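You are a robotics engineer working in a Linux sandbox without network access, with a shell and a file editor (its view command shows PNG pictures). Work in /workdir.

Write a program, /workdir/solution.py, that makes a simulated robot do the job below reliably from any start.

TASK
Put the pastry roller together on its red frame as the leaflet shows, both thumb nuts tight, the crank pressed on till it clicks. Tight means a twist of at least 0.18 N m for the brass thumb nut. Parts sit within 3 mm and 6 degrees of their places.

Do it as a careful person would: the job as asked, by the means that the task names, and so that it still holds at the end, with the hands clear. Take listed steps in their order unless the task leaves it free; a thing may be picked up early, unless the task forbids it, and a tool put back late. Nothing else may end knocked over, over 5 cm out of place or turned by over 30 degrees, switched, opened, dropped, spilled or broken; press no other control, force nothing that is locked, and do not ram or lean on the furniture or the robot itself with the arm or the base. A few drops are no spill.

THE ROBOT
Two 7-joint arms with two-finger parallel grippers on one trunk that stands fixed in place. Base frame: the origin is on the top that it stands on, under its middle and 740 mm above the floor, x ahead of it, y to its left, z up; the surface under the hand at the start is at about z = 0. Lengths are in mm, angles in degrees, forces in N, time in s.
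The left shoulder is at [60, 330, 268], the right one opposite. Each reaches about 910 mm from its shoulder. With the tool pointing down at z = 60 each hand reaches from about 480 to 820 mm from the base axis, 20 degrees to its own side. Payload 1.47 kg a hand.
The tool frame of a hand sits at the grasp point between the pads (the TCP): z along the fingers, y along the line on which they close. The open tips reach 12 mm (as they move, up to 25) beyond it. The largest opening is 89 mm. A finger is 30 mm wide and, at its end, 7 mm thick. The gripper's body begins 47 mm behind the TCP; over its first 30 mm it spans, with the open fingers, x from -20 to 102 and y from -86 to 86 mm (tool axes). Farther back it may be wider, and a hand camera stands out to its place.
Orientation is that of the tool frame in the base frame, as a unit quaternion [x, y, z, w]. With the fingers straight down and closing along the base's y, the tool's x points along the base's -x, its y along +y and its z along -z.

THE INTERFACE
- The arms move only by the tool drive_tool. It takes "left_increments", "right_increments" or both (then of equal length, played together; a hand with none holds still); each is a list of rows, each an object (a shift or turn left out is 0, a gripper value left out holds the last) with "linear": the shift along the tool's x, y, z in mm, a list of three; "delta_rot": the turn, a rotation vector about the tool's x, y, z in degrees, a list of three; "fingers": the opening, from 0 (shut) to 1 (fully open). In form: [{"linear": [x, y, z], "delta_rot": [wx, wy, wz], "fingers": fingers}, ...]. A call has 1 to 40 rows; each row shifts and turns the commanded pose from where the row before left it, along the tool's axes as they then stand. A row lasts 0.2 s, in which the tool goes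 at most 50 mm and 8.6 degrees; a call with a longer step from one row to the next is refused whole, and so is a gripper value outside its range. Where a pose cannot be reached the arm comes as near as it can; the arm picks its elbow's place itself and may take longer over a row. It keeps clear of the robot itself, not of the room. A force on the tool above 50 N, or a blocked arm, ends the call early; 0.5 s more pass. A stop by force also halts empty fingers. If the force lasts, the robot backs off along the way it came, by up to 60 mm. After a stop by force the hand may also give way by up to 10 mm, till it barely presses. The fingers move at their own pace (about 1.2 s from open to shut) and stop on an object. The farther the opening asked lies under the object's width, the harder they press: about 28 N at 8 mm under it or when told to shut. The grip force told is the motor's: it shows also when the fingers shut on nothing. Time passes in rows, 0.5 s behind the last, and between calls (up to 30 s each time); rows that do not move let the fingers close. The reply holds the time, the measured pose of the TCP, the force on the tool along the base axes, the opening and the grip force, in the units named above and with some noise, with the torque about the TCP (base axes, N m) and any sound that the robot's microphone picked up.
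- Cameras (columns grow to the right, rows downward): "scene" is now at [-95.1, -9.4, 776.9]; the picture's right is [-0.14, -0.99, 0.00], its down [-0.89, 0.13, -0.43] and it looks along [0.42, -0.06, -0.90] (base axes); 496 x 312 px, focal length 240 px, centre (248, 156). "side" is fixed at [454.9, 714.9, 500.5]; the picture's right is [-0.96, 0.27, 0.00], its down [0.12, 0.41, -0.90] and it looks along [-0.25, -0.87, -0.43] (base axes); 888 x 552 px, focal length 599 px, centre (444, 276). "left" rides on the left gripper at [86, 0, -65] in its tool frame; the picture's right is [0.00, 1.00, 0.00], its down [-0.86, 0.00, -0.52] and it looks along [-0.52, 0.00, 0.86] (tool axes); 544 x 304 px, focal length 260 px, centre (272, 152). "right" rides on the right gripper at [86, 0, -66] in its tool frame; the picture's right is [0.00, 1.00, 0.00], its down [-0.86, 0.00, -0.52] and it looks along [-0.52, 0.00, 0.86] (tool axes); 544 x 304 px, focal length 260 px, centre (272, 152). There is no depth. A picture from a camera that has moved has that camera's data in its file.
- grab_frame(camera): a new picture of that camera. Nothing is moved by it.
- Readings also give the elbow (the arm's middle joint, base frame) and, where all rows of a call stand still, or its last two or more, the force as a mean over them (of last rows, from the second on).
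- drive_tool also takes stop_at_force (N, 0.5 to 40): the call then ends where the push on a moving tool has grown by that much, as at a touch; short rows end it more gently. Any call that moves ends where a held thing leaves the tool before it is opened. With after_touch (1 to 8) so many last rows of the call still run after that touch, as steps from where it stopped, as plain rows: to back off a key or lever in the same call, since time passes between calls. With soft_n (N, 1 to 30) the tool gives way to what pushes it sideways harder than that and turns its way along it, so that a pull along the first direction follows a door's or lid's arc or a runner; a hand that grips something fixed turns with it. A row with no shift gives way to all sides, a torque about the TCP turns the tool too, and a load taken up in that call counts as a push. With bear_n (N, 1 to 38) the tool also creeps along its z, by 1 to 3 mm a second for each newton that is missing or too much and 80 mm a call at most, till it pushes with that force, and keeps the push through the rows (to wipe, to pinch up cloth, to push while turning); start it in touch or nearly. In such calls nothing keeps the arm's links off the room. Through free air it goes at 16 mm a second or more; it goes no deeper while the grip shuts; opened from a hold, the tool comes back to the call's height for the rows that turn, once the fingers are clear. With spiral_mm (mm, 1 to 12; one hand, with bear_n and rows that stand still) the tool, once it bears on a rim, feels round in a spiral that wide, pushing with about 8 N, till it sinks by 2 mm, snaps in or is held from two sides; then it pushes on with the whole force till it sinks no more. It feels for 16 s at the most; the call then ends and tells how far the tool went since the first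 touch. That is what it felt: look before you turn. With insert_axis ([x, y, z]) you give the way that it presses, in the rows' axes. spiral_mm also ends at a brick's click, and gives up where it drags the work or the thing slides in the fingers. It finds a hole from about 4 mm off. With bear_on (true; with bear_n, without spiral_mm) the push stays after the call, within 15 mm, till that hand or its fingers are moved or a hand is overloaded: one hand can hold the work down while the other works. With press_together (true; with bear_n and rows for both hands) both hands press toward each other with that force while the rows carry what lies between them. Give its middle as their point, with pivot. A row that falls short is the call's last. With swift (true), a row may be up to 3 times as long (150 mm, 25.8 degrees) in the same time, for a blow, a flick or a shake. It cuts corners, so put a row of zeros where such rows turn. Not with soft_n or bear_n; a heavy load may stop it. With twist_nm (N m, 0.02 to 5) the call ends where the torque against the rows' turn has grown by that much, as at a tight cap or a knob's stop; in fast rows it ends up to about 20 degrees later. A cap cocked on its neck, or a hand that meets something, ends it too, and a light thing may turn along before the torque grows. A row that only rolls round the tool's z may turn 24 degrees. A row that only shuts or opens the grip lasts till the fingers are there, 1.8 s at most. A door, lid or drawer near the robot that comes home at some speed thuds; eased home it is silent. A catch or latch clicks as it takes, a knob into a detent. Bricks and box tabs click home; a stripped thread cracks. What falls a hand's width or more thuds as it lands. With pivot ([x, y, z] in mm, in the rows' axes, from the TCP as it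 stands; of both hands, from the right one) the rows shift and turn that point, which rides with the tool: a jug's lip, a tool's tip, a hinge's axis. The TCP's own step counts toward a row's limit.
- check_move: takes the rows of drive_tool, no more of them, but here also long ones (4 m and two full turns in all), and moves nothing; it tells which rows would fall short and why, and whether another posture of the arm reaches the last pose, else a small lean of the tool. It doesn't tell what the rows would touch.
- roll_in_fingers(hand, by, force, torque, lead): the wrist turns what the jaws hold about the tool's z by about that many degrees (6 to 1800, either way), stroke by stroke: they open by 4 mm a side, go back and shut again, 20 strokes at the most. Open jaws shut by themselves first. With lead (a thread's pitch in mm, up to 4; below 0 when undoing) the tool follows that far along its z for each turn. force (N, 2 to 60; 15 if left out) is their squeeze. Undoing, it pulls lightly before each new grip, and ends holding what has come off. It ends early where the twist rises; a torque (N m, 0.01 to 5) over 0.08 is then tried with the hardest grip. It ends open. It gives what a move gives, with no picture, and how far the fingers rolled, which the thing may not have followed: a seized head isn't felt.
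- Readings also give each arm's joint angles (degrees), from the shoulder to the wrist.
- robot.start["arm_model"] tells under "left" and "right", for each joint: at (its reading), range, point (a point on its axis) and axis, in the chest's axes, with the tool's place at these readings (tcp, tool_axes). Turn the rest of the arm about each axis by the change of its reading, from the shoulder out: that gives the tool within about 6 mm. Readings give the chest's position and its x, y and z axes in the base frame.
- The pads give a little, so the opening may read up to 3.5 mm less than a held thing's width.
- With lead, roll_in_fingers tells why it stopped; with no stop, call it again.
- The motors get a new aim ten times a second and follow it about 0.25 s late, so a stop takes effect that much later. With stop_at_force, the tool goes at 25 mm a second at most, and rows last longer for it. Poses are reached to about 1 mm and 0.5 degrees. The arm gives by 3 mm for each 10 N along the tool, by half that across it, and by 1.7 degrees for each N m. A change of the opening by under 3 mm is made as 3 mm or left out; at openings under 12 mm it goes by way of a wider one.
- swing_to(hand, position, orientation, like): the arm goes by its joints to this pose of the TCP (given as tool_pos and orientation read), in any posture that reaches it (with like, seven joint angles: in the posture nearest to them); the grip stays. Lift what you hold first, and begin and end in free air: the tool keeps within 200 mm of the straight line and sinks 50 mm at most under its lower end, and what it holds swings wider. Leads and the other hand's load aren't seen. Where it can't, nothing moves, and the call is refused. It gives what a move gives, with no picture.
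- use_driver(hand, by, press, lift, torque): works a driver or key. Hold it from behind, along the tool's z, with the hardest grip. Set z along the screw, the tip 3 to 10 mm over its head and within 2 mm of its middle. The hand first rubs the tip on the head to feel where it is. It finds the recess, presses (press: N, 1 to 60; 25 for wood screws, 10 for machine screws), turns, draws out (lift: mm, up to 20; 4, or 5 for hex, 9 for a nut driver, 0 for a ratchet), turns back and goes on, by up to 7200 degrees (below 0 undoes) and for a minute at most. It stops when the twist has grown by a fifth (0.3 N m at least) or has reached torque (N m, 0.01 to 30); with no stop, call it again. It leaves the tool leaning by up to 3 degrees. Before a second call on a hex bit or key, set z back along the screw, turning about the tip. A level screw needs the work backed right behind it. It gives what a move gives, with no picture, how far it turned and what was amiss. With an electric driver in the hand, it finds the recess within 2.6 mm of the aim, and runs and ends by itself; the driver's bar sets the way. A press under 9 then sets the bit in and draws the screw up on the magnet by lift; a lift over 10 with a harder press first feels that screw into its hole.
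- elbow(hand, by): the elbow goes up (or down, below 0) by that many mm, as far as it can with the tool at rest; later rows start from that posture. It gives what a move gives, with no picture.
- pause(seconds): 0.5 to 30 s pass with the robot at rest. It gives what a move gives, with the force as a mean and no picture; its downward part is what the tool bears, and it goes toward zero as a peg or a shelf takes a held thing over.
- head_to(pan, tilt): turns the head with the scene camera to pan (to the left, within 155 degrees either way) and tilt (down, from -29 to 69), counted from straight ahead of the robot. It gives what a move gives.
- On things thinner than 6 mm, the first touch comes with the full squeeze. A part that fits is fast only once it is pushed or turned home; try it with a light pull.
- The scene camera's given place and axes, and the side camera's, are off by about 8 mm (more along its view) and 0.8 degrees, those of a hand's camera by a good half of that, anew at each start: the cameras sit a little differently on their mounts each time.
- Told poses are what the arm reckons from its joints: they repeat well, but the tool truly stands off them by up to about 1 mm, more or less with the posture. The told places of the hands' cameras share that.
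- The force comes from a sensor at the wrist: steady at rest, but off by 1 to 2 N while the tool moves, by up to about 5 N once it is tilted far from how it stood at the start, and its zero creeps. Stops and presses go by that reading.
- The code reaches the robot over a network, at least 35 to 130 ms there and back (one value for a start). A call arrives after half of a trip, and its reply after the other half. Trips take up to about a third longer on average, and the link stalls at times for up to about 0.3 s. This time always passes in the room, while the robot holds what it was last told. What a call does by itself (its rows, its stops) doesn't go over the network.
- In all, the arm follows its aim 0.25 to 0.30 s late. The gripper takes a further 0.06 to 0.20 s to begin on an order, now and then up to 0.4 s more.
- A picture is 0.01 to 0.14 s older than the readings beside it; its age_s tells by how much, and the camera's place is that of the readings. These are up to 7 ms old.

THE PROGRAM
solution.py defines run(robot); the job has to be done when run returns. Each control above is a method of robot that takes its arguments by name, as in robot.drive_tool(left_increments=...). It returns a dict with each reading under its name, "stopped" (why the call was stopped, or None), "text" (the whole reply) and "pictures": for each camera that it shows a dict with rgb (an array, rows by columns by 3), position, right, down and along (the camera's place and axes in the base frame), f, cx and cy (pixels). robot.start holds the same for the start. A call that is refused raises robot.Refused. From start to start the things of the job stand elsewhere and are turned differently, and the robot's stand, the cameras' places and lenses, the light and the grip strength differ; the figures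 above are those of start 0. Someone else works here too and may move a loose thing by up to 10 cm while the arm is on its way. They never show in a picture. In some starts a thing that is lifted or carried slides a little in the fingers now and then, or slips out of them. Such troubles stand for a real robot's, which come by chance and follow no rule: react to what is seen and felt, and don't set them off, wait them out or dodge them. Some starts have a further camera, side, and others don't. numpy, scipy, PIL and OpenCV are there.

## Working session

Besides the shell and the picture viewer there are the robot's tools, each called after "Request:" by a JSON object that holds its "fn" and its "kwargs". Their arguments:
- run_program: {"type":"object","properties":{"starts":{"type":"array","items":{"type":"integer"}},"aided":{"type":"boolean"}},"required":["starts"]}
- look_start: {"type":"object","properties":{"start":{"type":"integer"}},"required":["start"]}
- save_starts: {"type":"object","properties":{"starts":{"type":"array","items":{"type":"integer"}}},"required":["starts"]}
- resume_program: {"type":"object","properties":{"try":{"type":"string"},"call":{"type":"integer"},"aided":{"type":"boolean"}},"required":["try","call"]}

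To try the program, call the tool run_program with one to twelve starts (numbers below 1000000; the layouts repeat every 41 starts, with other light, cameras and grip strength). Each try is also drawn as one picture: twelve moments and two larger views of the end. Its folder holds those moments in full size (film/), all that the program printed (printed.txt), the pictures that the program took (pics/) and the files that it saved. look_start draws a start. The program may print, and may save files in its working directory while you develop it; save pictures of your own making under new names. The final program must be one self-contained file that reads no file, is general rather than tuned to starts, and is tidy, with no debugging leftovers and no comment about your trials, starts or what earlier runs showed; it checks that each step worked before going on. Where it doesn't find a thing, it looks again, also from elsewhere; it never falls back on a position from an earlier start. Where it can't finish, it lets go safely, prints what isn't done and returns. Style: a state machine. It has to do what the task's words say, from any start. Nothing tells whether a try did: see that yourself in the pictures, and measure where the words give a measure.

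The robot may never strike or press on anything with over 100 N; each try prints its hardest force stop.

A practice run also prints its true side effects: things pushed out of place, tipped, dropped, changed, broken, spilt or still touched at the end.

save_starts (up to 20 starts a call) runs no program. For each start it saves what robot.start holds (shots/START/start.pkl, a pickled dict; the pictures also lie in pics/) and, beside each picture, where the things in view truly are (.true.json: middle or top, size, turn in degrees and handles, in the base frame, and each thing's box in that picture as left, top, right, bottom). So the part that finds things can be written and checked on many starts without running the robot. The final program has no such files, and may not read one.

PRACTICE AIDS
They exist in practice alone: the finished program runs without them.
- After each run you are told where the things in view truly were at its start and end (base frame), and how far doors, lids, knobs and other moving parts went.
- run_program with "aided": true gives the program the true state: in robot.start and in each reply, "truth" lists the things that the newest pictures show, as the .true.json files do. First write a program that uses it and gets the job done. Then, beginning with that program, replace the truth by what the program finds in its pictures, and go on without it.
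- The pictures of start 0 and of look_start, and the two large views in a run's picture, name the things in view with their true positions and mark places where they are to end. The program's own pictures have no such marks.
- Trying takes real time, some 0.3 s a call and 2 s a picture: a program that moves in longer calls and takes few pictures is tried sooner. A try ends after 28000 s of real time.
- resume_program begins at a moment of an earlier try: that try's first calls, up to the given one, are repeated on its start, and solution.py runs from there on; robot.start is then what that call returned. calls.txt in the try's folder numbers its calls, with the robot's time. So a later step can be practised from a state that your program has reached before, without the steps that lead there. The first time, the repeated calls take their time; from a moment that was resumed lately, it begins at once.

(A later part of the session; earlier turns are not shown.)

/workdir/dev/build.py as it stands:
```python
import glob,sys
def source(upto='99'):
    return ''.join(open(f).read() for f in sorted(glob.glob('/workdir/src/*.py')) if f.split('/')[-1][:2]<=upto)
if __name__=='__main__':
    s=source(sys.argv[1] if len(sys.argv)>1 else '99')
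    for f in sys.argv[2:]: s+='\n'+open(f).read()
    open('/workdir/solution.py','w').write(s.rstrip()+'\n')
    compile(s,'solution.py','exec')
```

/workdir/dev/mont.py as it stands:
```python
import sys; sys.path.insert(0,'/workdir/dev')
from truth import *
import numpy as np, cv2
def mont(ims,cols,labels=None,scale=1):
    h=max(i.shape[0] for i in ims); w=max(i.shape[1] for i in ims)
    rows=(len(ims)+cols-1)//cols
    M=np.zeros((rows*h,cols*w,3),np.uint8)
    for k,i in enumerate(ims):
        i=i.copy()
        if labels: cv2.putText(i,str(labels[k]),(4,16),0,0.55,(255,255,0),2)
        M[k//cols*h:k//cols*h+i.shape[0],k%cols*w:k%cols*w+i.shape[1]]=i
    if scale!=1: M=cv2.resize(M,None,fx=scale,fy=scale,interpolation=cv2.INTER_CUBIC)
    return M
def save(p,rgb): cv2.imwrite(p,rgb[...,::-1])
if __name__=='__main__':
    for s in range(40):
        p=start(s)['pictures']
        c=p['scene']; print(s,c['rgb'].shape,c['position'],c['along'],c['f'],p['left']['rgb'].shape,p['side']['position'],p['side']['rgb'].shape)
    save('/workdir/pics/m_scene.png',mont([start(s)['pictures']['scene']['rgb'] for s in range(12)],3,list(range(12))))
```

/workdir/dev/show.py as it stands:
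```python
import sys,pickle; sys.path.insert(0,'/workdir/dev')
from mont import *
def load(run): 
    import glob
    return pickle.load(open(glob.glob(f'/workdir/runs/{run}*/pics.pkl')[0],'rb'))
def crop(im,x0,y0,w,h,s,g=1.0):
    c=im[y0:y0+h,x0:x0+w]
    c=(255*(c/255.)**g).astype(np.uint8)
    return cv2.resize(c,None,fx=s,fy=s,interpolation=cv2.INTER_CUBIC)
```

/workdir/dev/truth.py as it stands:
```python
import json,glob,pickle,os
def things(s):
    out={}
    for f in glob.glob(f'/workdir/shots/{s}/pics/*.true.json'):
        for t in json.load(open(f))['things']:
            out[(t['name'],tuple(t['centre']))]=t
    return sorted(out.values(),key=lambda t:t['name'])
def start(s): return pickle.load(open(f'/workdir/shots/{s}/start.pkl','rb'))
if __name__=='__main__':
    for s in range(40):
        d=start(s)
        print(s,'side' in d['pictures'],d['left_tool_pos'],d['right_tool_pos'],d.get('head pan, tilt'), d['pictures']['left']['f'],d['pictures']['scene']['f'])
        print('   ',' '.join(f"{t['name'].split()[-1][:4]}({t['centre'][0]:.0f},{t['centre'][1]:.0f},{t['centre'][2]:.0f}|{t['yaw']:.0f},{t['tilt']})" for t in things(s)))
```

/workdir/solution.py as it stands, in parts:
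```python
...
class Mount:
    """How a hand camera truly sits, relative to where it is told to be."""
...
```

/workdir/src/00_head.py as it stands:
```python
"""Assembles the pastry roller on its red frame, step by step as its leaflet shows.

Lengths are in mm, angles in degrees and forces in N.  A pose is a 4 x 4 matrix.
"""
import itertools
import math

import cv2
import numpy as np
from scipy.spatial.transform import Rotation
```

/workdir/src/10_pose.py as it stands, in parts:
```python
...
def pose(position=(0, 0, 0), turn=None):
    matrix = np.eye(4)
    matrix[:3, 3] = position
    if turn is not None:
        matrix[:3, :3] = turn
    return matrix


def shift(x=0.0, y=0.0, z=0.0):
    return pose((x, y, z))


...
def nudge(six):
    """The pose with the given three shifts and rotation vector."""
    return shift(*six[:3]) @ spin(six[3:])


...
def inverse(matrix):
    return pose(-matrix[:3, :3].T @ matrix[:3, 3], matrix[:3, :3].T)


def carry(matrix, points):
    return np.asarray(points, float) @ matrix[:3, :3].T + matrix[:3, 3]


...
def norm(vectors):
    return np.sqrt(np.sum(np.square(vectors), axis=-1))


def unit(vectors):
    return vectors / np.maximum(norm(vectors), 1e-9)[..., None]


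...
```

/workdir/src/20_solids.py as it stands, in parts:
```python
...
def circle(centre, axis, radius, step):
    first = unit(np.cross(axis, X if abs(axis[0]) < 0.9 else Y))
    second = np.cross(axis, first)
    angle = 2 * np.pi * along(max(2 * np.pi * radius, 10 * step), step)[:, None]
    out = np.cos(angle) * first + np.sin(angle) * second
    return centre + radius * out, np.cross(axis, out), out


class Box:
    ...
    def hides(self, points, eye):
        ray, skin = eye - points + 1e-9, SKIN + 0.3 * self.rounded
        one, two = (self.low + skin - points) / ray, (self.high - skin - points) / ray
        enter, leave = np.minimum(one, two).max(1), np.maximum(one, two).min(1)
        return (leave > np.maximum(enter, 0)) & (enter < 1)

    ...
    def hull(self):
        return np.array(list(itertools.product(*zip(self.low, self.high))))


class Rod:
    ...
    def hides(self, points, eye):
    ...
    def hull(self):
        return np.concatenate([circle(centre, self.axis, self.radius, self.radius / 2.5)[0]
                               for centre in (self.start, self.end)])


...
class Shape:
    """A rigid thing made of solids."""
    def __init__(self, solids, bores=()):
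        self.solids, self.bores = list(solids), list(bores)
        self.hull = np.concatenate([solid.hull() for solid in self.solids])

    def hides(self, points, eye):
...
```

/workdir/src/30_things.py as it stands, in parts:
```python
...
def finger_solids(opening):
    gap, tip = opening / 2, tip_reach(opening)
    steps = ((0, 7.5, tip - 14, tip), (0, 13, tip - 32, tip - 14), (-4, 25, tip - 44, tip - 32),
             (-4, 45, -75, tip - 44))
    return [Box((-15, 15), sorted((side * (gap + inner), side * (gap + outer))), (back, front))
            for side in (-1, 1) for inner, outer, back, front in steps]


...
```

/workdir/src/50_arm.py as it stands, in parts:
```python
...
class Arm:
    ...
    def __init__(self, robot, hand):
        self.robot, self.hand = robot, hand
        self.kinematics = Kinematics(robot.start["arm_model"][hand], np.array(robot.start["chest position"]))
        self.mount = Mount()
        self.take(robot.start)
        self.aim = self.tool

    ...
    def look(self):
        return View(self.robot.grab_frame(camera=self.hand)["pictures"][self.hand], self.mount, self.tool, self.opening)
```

View /workdir/pics/a.png

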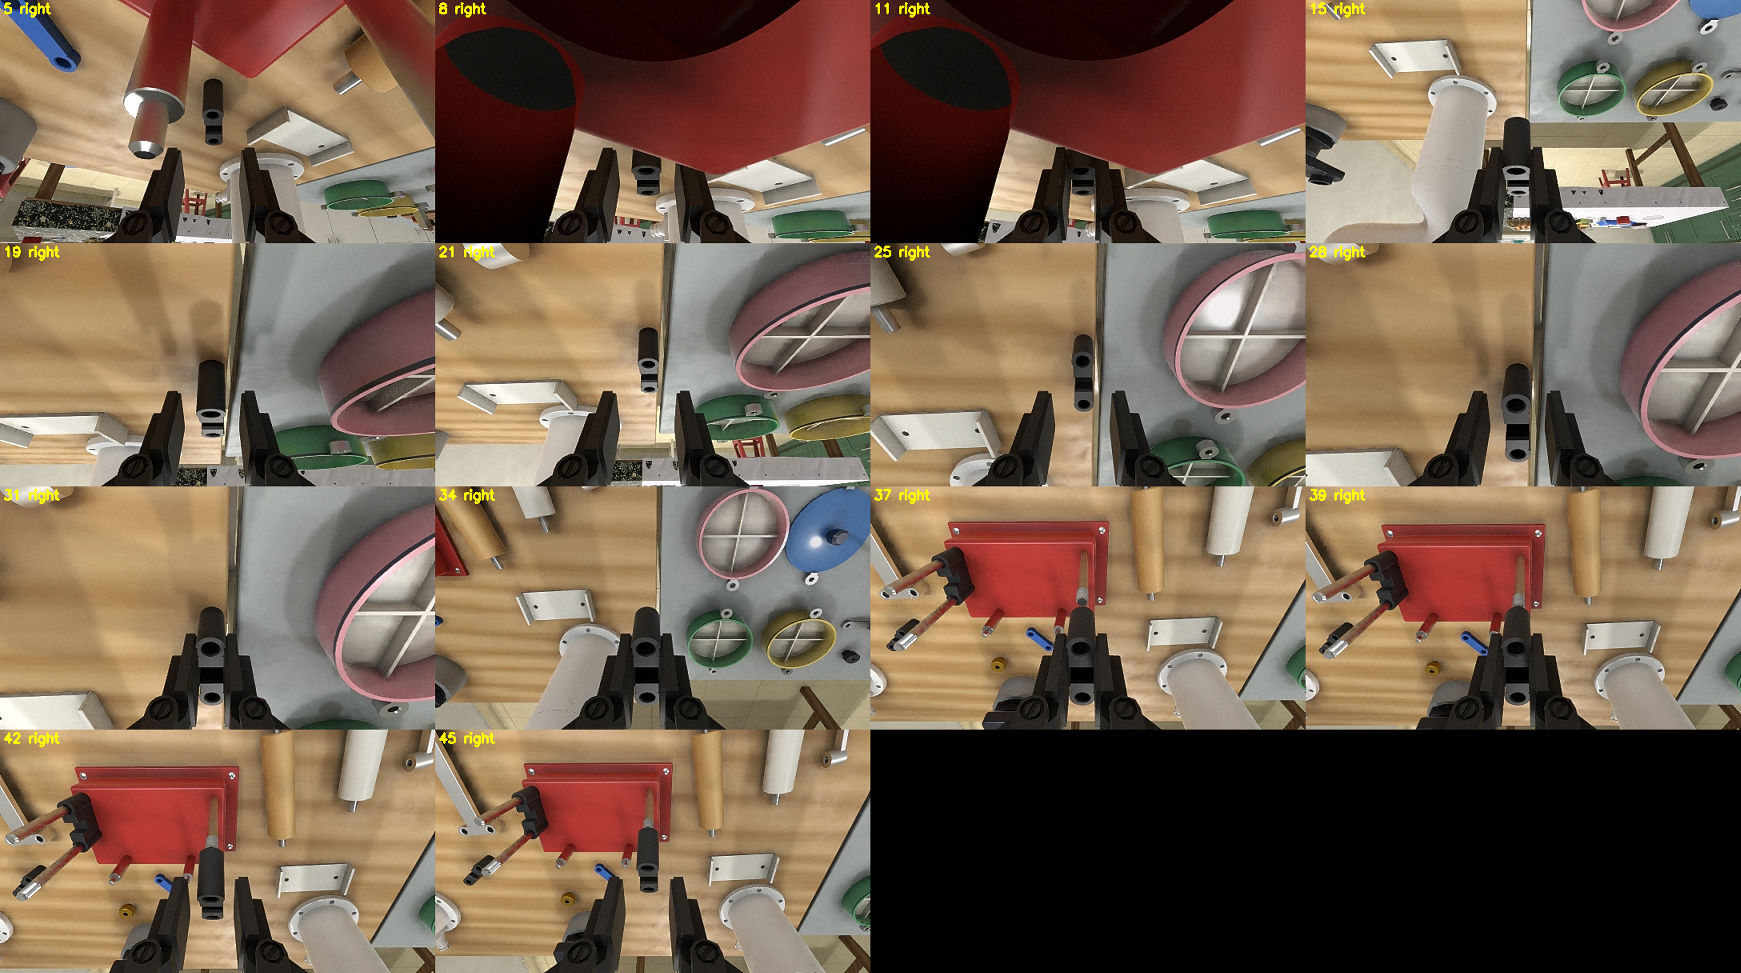

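```bash
cd /workdir && python3 - <<'E'
import sys; sys.path.insert(0,'/workdir/dev')
from mont import *
ims=[start(s)['pictures']['left' if s%2 else 'right']['rgb'] for s in range(40)]
save('pics/a.png',mont(ims,6,list(range(40)),0.55))
E
```

```text
(no output)
```

View /workdir/pics/a.png

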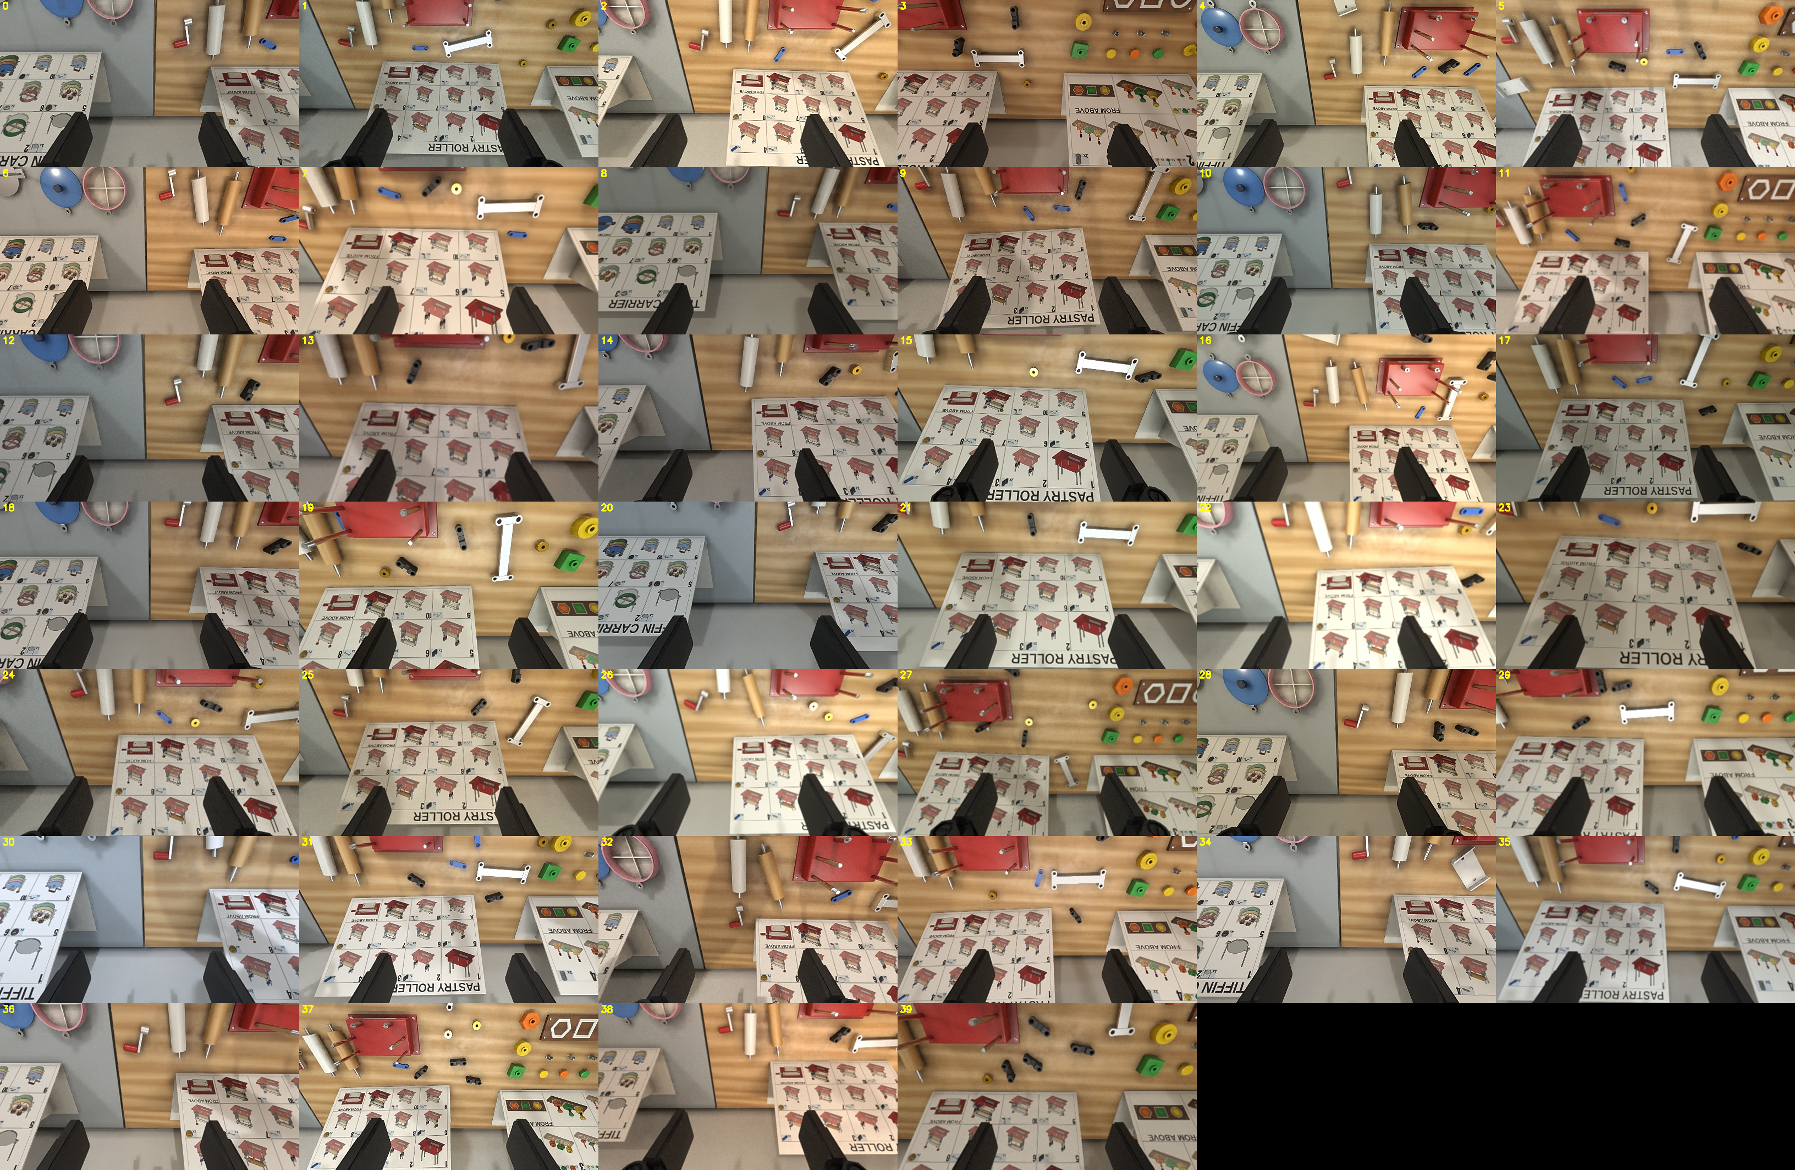

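```bash
cd /workdir && cat > src/40_vision.py <<'E'


# ---------------------------------------------------------------- pictures

CAMERA_IN_TOOL = pose((86, 0, -65), np.array([[0, 1, 0], [-0.8566, 0, -0.516], [-0.516, 0, 0.8566]]).T)
MOUNT_SLACK = np.array([3.0, 3.0, 6.0, 0.6, 0.6, 0.6])


class Camera:
    """What is learnt about a hand camera: how it truly sits, and how the wooden top looks in it."""

    def __init__(self):
        self.error = np.zeros(6)
        self.calibrated = False
        self.wood = None


def grown(mask, pixels):
    size = 2 * abs(pixels) + 1
    change = cv2.dilate if pixels > 0 else cv2.erode
    return change(mask.astype(np.uint8), cv2.getStructuringElement(cv2.MORPH_ELLIPSE, (size, size))) > 0


def sample(image, pixels):
    pixels = pixels.astype(np.float32)
    return cv2.remap(image, pixels[..., 0], pixels[..., 1], cv2.INTER_LINEAR, borderMode=cv2.BORDER_REPLICATE)


class View:
    """One picture of a hand camera."""

    def __init__(self, picture, camera, tool, opening):
        left, _, right = np.linalg.svd(np.array([picture[axis] for axis in ("right", "down", "along")]).T)
        self.told = pose(picture["position"], left @ right)
        self.focal, self.centre = picture["f"], np.array([picture["cx"], picture["cy"]]) - 0.5
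        self.rgb = np.asarray(picture["rgb"])
        self.size = self.rgb.shape[:2]
        self.camera, self.tool, self.opening = camera, tool, opening

    @property
    def eye(self):
        return self.told @ nudge(self.camera.error)

    def project(self, points):
        local = carry(inverse(self.eye), points)
        return local[..., :2] / np.maximum(local[..., 2:], 12.0) * self.focal + self.centre

    def ground(self, pixels, height):
        """Where the rays of pixels meet a level plane."""
        eye = self.eye
        rays = (np.asarray(pixels, float) - self.centre) / self.focal @ eye[:3, :2].T + eye[:3, 2]
        return eye[:3, 3] + rays * (height - eye[2, 3]) / np.minimum(rays[..., 2:], -0.05)

    def within(self, pixels, rim=2):
        return np.all((pixels >= rim) & (pixels <= np.array(self.size[::-1]) - 1 - rim), -1)

    def paint(self, shape, place):
        """The mask of the pixels that a shape covers."""
        mask = np.zeros(self.size, np.uint8)
        corners = np.round(np.clip(self.project(carry(place, shape.hull)), -9000, 9000) * 8).astype(np.int32)
        for outline in np.split(corners, shape.splits):
            cv2.fillConvexPoly(mask, cv2.convexHull(outline), 1, shift=3)
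        return mask > 0

    @functools.cached_property
    def roots(self):
        return np.sqrt(self.rgb.astype(np.float32) + 6)

    @functools.cached_property
    def tones(self):
        """Lightness, warmth and greenness of every pixel, counted from those of the wood."""
        red, green, blue = np.log(cv2.GaussianBlur(self.rgb.astype(np.float32), (0, 0), 0.7) + 8).transpose(2, 0, 1)
        tones = np.stack([(red + green) / 2, red - blue, green - (red + blue) / 2], 2)
        some = tones[::4, ::4]
        if self.camera.wood is None:
            ahead = self.ground(np.mgrid[:self.size[0]:4, :self.size[1]:4][::-1].transpose(1, 2, 0), 0)[..., 0]
            self.camera.wood = np.median(some[(ahead > 100) & (ahead < 430) & (some[..., 1] > 0.15)], 0)
        wooden = np.all(np.abs(some - self.camera.wood) < (0.8, 0.17, 0.06), 2)
        return tones - (np.median(some[wooden], 0) if wooden.mean() > 0.04 else self.camera.wood).astype(np.float32)

    @functools.cached_property
    def colours(self):
        """Masks of the pixels of each colour."""
        light, warm, green = self.tones.transpose(2, 0, 1)
        red, blue = (green < -0.22) & (warm > -0.25), warm < -0.92
        dark = (light + 0.5 * warm < -0.92) & (warm < -0.15) & ~blue & ~red
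        pale = (warm < -0.29) & ~dark & ~blue & ~red
        gold = (green > 0.11) & (warm > -0.3) | (light > 0.36) & (green > 0.0) & (warm < -0.12)
        wood = ~(red | blue | dark | pale | gold) & (warm < 0.45)
        return {"red": red, "blue": blue, "dark": dark, "pale": pale, "gold": gold, "wood": wood}

    def fingers(self, margin):
        """The mask of the hand's own fingers, with a margin in pixels."""
        return grown(self.paint(Shape(finger_solids(self.opening)), self.tool), margin)

    def seek_edges(self, pixels, normals, reach):
        """How far along its normal the nearest strong edge lies from each pixel, and its contrast."""
        steps = np.arange(-reach - 1, reach + 1.01, 0.5)
        line, aside = pixels[:, None] + steps[:, None] * normals[:, None], normals[:, None, ::-1] * (-1, 1)
        profile = sum(sample(self.roots, line + side * aside) for side in (-1, 0, 1)) / 3
        change, steps = profile[:, 2:] - profile[:, :-2], steps[1:-1]
        grey = change.mean(2, keepdims=True)
        contrast = np.sqrt(grey[..., 0] ** 2 + 4 * np.mean((change - grey) ** 2, 2)).astype(float)
        peaks = (contrast[:, 1:-1] >= contrast[:, 2:]) & (contrast[:, 1:-1] > contrast[:, :-2])
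        merit = peaks * contrast[:, 1:-1] * np.exp(-0.5 * (steps[1:-1] / (0.6 * reach)) ** 2)
        rows, best = np.arange(len(pixels)), merit.argmax(1) + 1
        before, peak, after = (contrast[rows, best + k] for k in (-1, 0, 1))
        fine = np.clip(0.25 * (before - after) / np.minimum(before - 2 * peak + after, -1e-6), -0.5, 0.5)
        return steps[best] + fine, np.where(merit.max(1) > 0, peak, 0.0)


# ---------------------------------------------------------------- fitting shapes to pictures

class Edges:
    """The edges of a shape that show in a view, and the edges of the picture that lie next to them."""

    def __init__(self, shape, place, view, blocked, others, reach):
        eye = view.eye
        distance = norm(carry(place, shape.middle) - eye[:3, 3])
        step = 2.0 ** np.clip(round(math.log2(3.0 * distance / view.focal)), 0, 2)
        points, tangents, out, shows = shape.edges(carry(inverse(place), eye[:3, 3]), step)
        points, tangents, self.outline = carry(place, points), tangents @ place[:3, :3].T, norm(out) > 0
        pixels = view.project(points)
        self.expected = np.sum(shows & self.outline)
        shows &= view.within(pixels, 3) & (carry(inverse(eye), points)[:, 2] > 30)
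        shows[shows] = ~blocked[tuple(np.round(pixels[shows]).astype(int).T[::-1])]
        for other, at in others:
            shows[shows] = ~other.hides(carry(inverse(at), points[shows]), carry(inverse(at), eye[:3, 3]))
        self.points, self.pixels, self.outline = points[shows], pixels[shows], self.outline[shows]
        self.normals = unit(view.project(self.points + 0.1 * tangents[shows]) - self.pixels)[:, ::-1] * (-1, 1)
        self.local = carry(inverse(eye), self.points)
        rate = view.focal / self.local[:, 2:]
        depthward = -np.sum(self.normals * self.local[:, :2], 1, keepdims=True) / self.local[:, 2:]
        self.slope = rate * np.hstack([self.normals, depthward])
        self.offsets, self.contrast = (view.seek_edges(self.pixels, self.normals, reach) if shows.any()
                                       else np.zeros((2, 0)))
        self.view = view

    def by_pose(self, pivot):
        """How the edges move in the picture as the shape is nudged about a pivot."""
        slope = self.slope @ (inverse(pivot) @ self.view.eye)[:3, :3].T
        return np.hstack([slope, np.radians(np.cross(carry(inverse(pivot), self.points), slope))])

    def by_mount(self):
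        return -np.hstack([self.slope, np.radians(np.cross(self.local, self.slope))])


class Fit:
    """Moves a shape till its edges lie on those of the pictures.

    The slack tells how far it may be shifted along and turned about the pivot's axes.  The
    others are shapes that may hide it.  The given cameras' mounts are fitted too.
    """

    def __init__(self, shape, guess, views, slack, pivot=None, others=(), reaches=(4, 2.5, 1.5, 1.5), cameras=(),
                 margin=2):
        pivot = shift(*carry(guess, shape.middle)) if pivot is None else pivot
        slack = np.concatenate([np.maximum(slack, 1e-4)] + [MOUNT_SLACK] * len(cameras))
        state = np.concatenate([np.zeros(6)] + [camera.error for camera in cameras])
        masks = [view.fingers(margin if view.camera.calibrated else 14) for view in views]
        self.place = guess
        for reach in reaches:
            self.edges = [Edges(shape, self.place, view, mask, others, reach) for view, mask in zip(views, masks)]
            slopes = np.vstack([np.hstack([edges.by_pose(pivot @ shift(*state[:3]))]
                                          + [edges.by_mount() * (edges.view.camera is camera) for camera in cameras])
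                                for edges in self.edges])
            offsets, contrast, outline = (np.concatenate([getattr(edges, name) for edges in self.edges])
                                          for name in ("offsets", "contrast", "outline"))
            trust = np.clip((contrast - 0.15) / 0.6, 0, 1) * np.where(outline, 1.0, 0.5) / 0.8 ** 2
            change = np.zeros(len(state))
            for _ in range(8):
                weighted = slopes.T * (trust / (1 + ((offsets - slopes @ change) / (0.3 * reach)) ** 2))
                change = np.linalg.solve(weighted @ slopes + np.diag(slack ** -2.0),
                                         weighted @ offsets - state / slack ** 2)
            state += change
            self.place = pivot @ nudge(state[:6]) @ inverse(pivot) @ guess
            for k, camera in enumerate(cameras):
                camera.error = state[6 * k + 6:6 * k + 12].copy()
        met = np.clip((contrast - 0.15) / 0.3, 0, 1) * np.exp(-((offsets - slopes @ change) / 0.9) ** 4)
        self.moved = state[:6]
        self.seen = outline.sum() / max(sum(edges.expected for edges in self.edges), 1)
        self.support = met[outline].sum() / (outline.sum() + 2)
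        self.detail = met[~outline].sum() / ((~outline).sum() + 2)
E
python3 - <<'E'
import re
p='/workdir/src/00_head.py'; s=open(p).read().replace('import itertools','import functools\nimport itertools'); open(p,'w').write(s)
p='/workdir/src/20_solids.py'; s=open(p).read()
s=s.replace("""        self.hull = np.concatenate([solid.hull() for solid in self.solids])
""","""        hulls = [solid.hull() for solid in self.solids]
        self.hull, self.splits = np.concatenate(hulls), np.cumsum([len(hull) for hull in hulls])[:-1]
        self.middle = (self.hull.min(0) + self.hull.max(0)) / 2
""")
open(p,'w').write(s)
p='/workdir/src/50_arm.py'; s=open(p).read()
s=s.replace("self.mount = Mount()","self.camera = Camera()").replace('[self.hand], self.mount, self.tool','[self.hand], self.camera, self.tool')
open(p,'w').write(s)
E
cat > dev/lab.py <<'E'
import sys,time; sys.path.insert(0,'/workdir/dev')
from show import *
import build
exec(compile(build.source('89'),'SRC','exec'))
np.set_printoptions(precision=2,suppress=True,linewidth=170)
def views_of(run,cams=None):
    cams=cams or {'left':Camera(),'right':Camera()}; out=[]
    for n,h,p,rd in load(run):
        tool=pose(rd[h+'_tool_pos'],Rotation.from_quat(rd[h+'_orientation']).as_matrix())
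        v=View(p,cams[h],tool,rd[h+'_grip_width']); v.n=n; v.hand=h; out.append(v)
    return out,cams
def classmap(v):
    im=np.zeros(v.size+(3,),np.uint8)+np.uint8((255,0,255))
    for k,c in dict(wood=(150,110,70),red=(255,0,0),blue=(0,0,255),dark=(0,0,0),pale=(230,230,230),gold=(255,255,0)).items(): im[v.colours[k]]=c
    f=v.fingers(1)&~v.fingers(-1); im[f]=(0,255,0)
    return im
def overlay(fit,size=420,pad=14):
    ims=[]
    for e in fit.edges:
        if len(e.pixels)<5: continue
        lo=np.maximum(e.pixels.min(0)-pad,0).astype(int); hi=(e.pixels.max(0)+pad).astype(int); sc=size/max(hi-lo)
        im=cv2.resize(e.view.rgb[lo[1]:hi[1],lo[0]:hi[0]],None,fx=sc,fy=sc,interpolation=cv2.INTER_CUBIC)
        for p,o,d,c in zip(e.pixels,e.outline,e.offsets,e.contrast):
            good=abs(d)<0.9 and c>0.3
            cv2.circle(im,tuple(np.round(((p-lo+.5)*sc-.5)*16).astype(int)),18,((0,255,0) if o else (0,255,255)) if good else (255,0,255),-1,cv2.LINE_AA,4)
        ims.append(im)
    return ims
E
python3 - <<'E'
exec(open('/workdir/dev/lab.py').read())
ims=[]
for s in (1,3,4):
    V,c=views_of(f'009_start{s}')
    ims+=[classmap(v) for v in V]; print(c['left'].wood,c['right'].wood)
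save('/workdir/pics/a.png',mont(ims,3))
E
```

```text
[4.95 0.5  0.08] [4.94 0.5  0.08]
[4.9  0.66 0.06] [4.97 0.62 0.05]
[5.1  0.6  0.09] [5.08 0.59 0.1 ]
```

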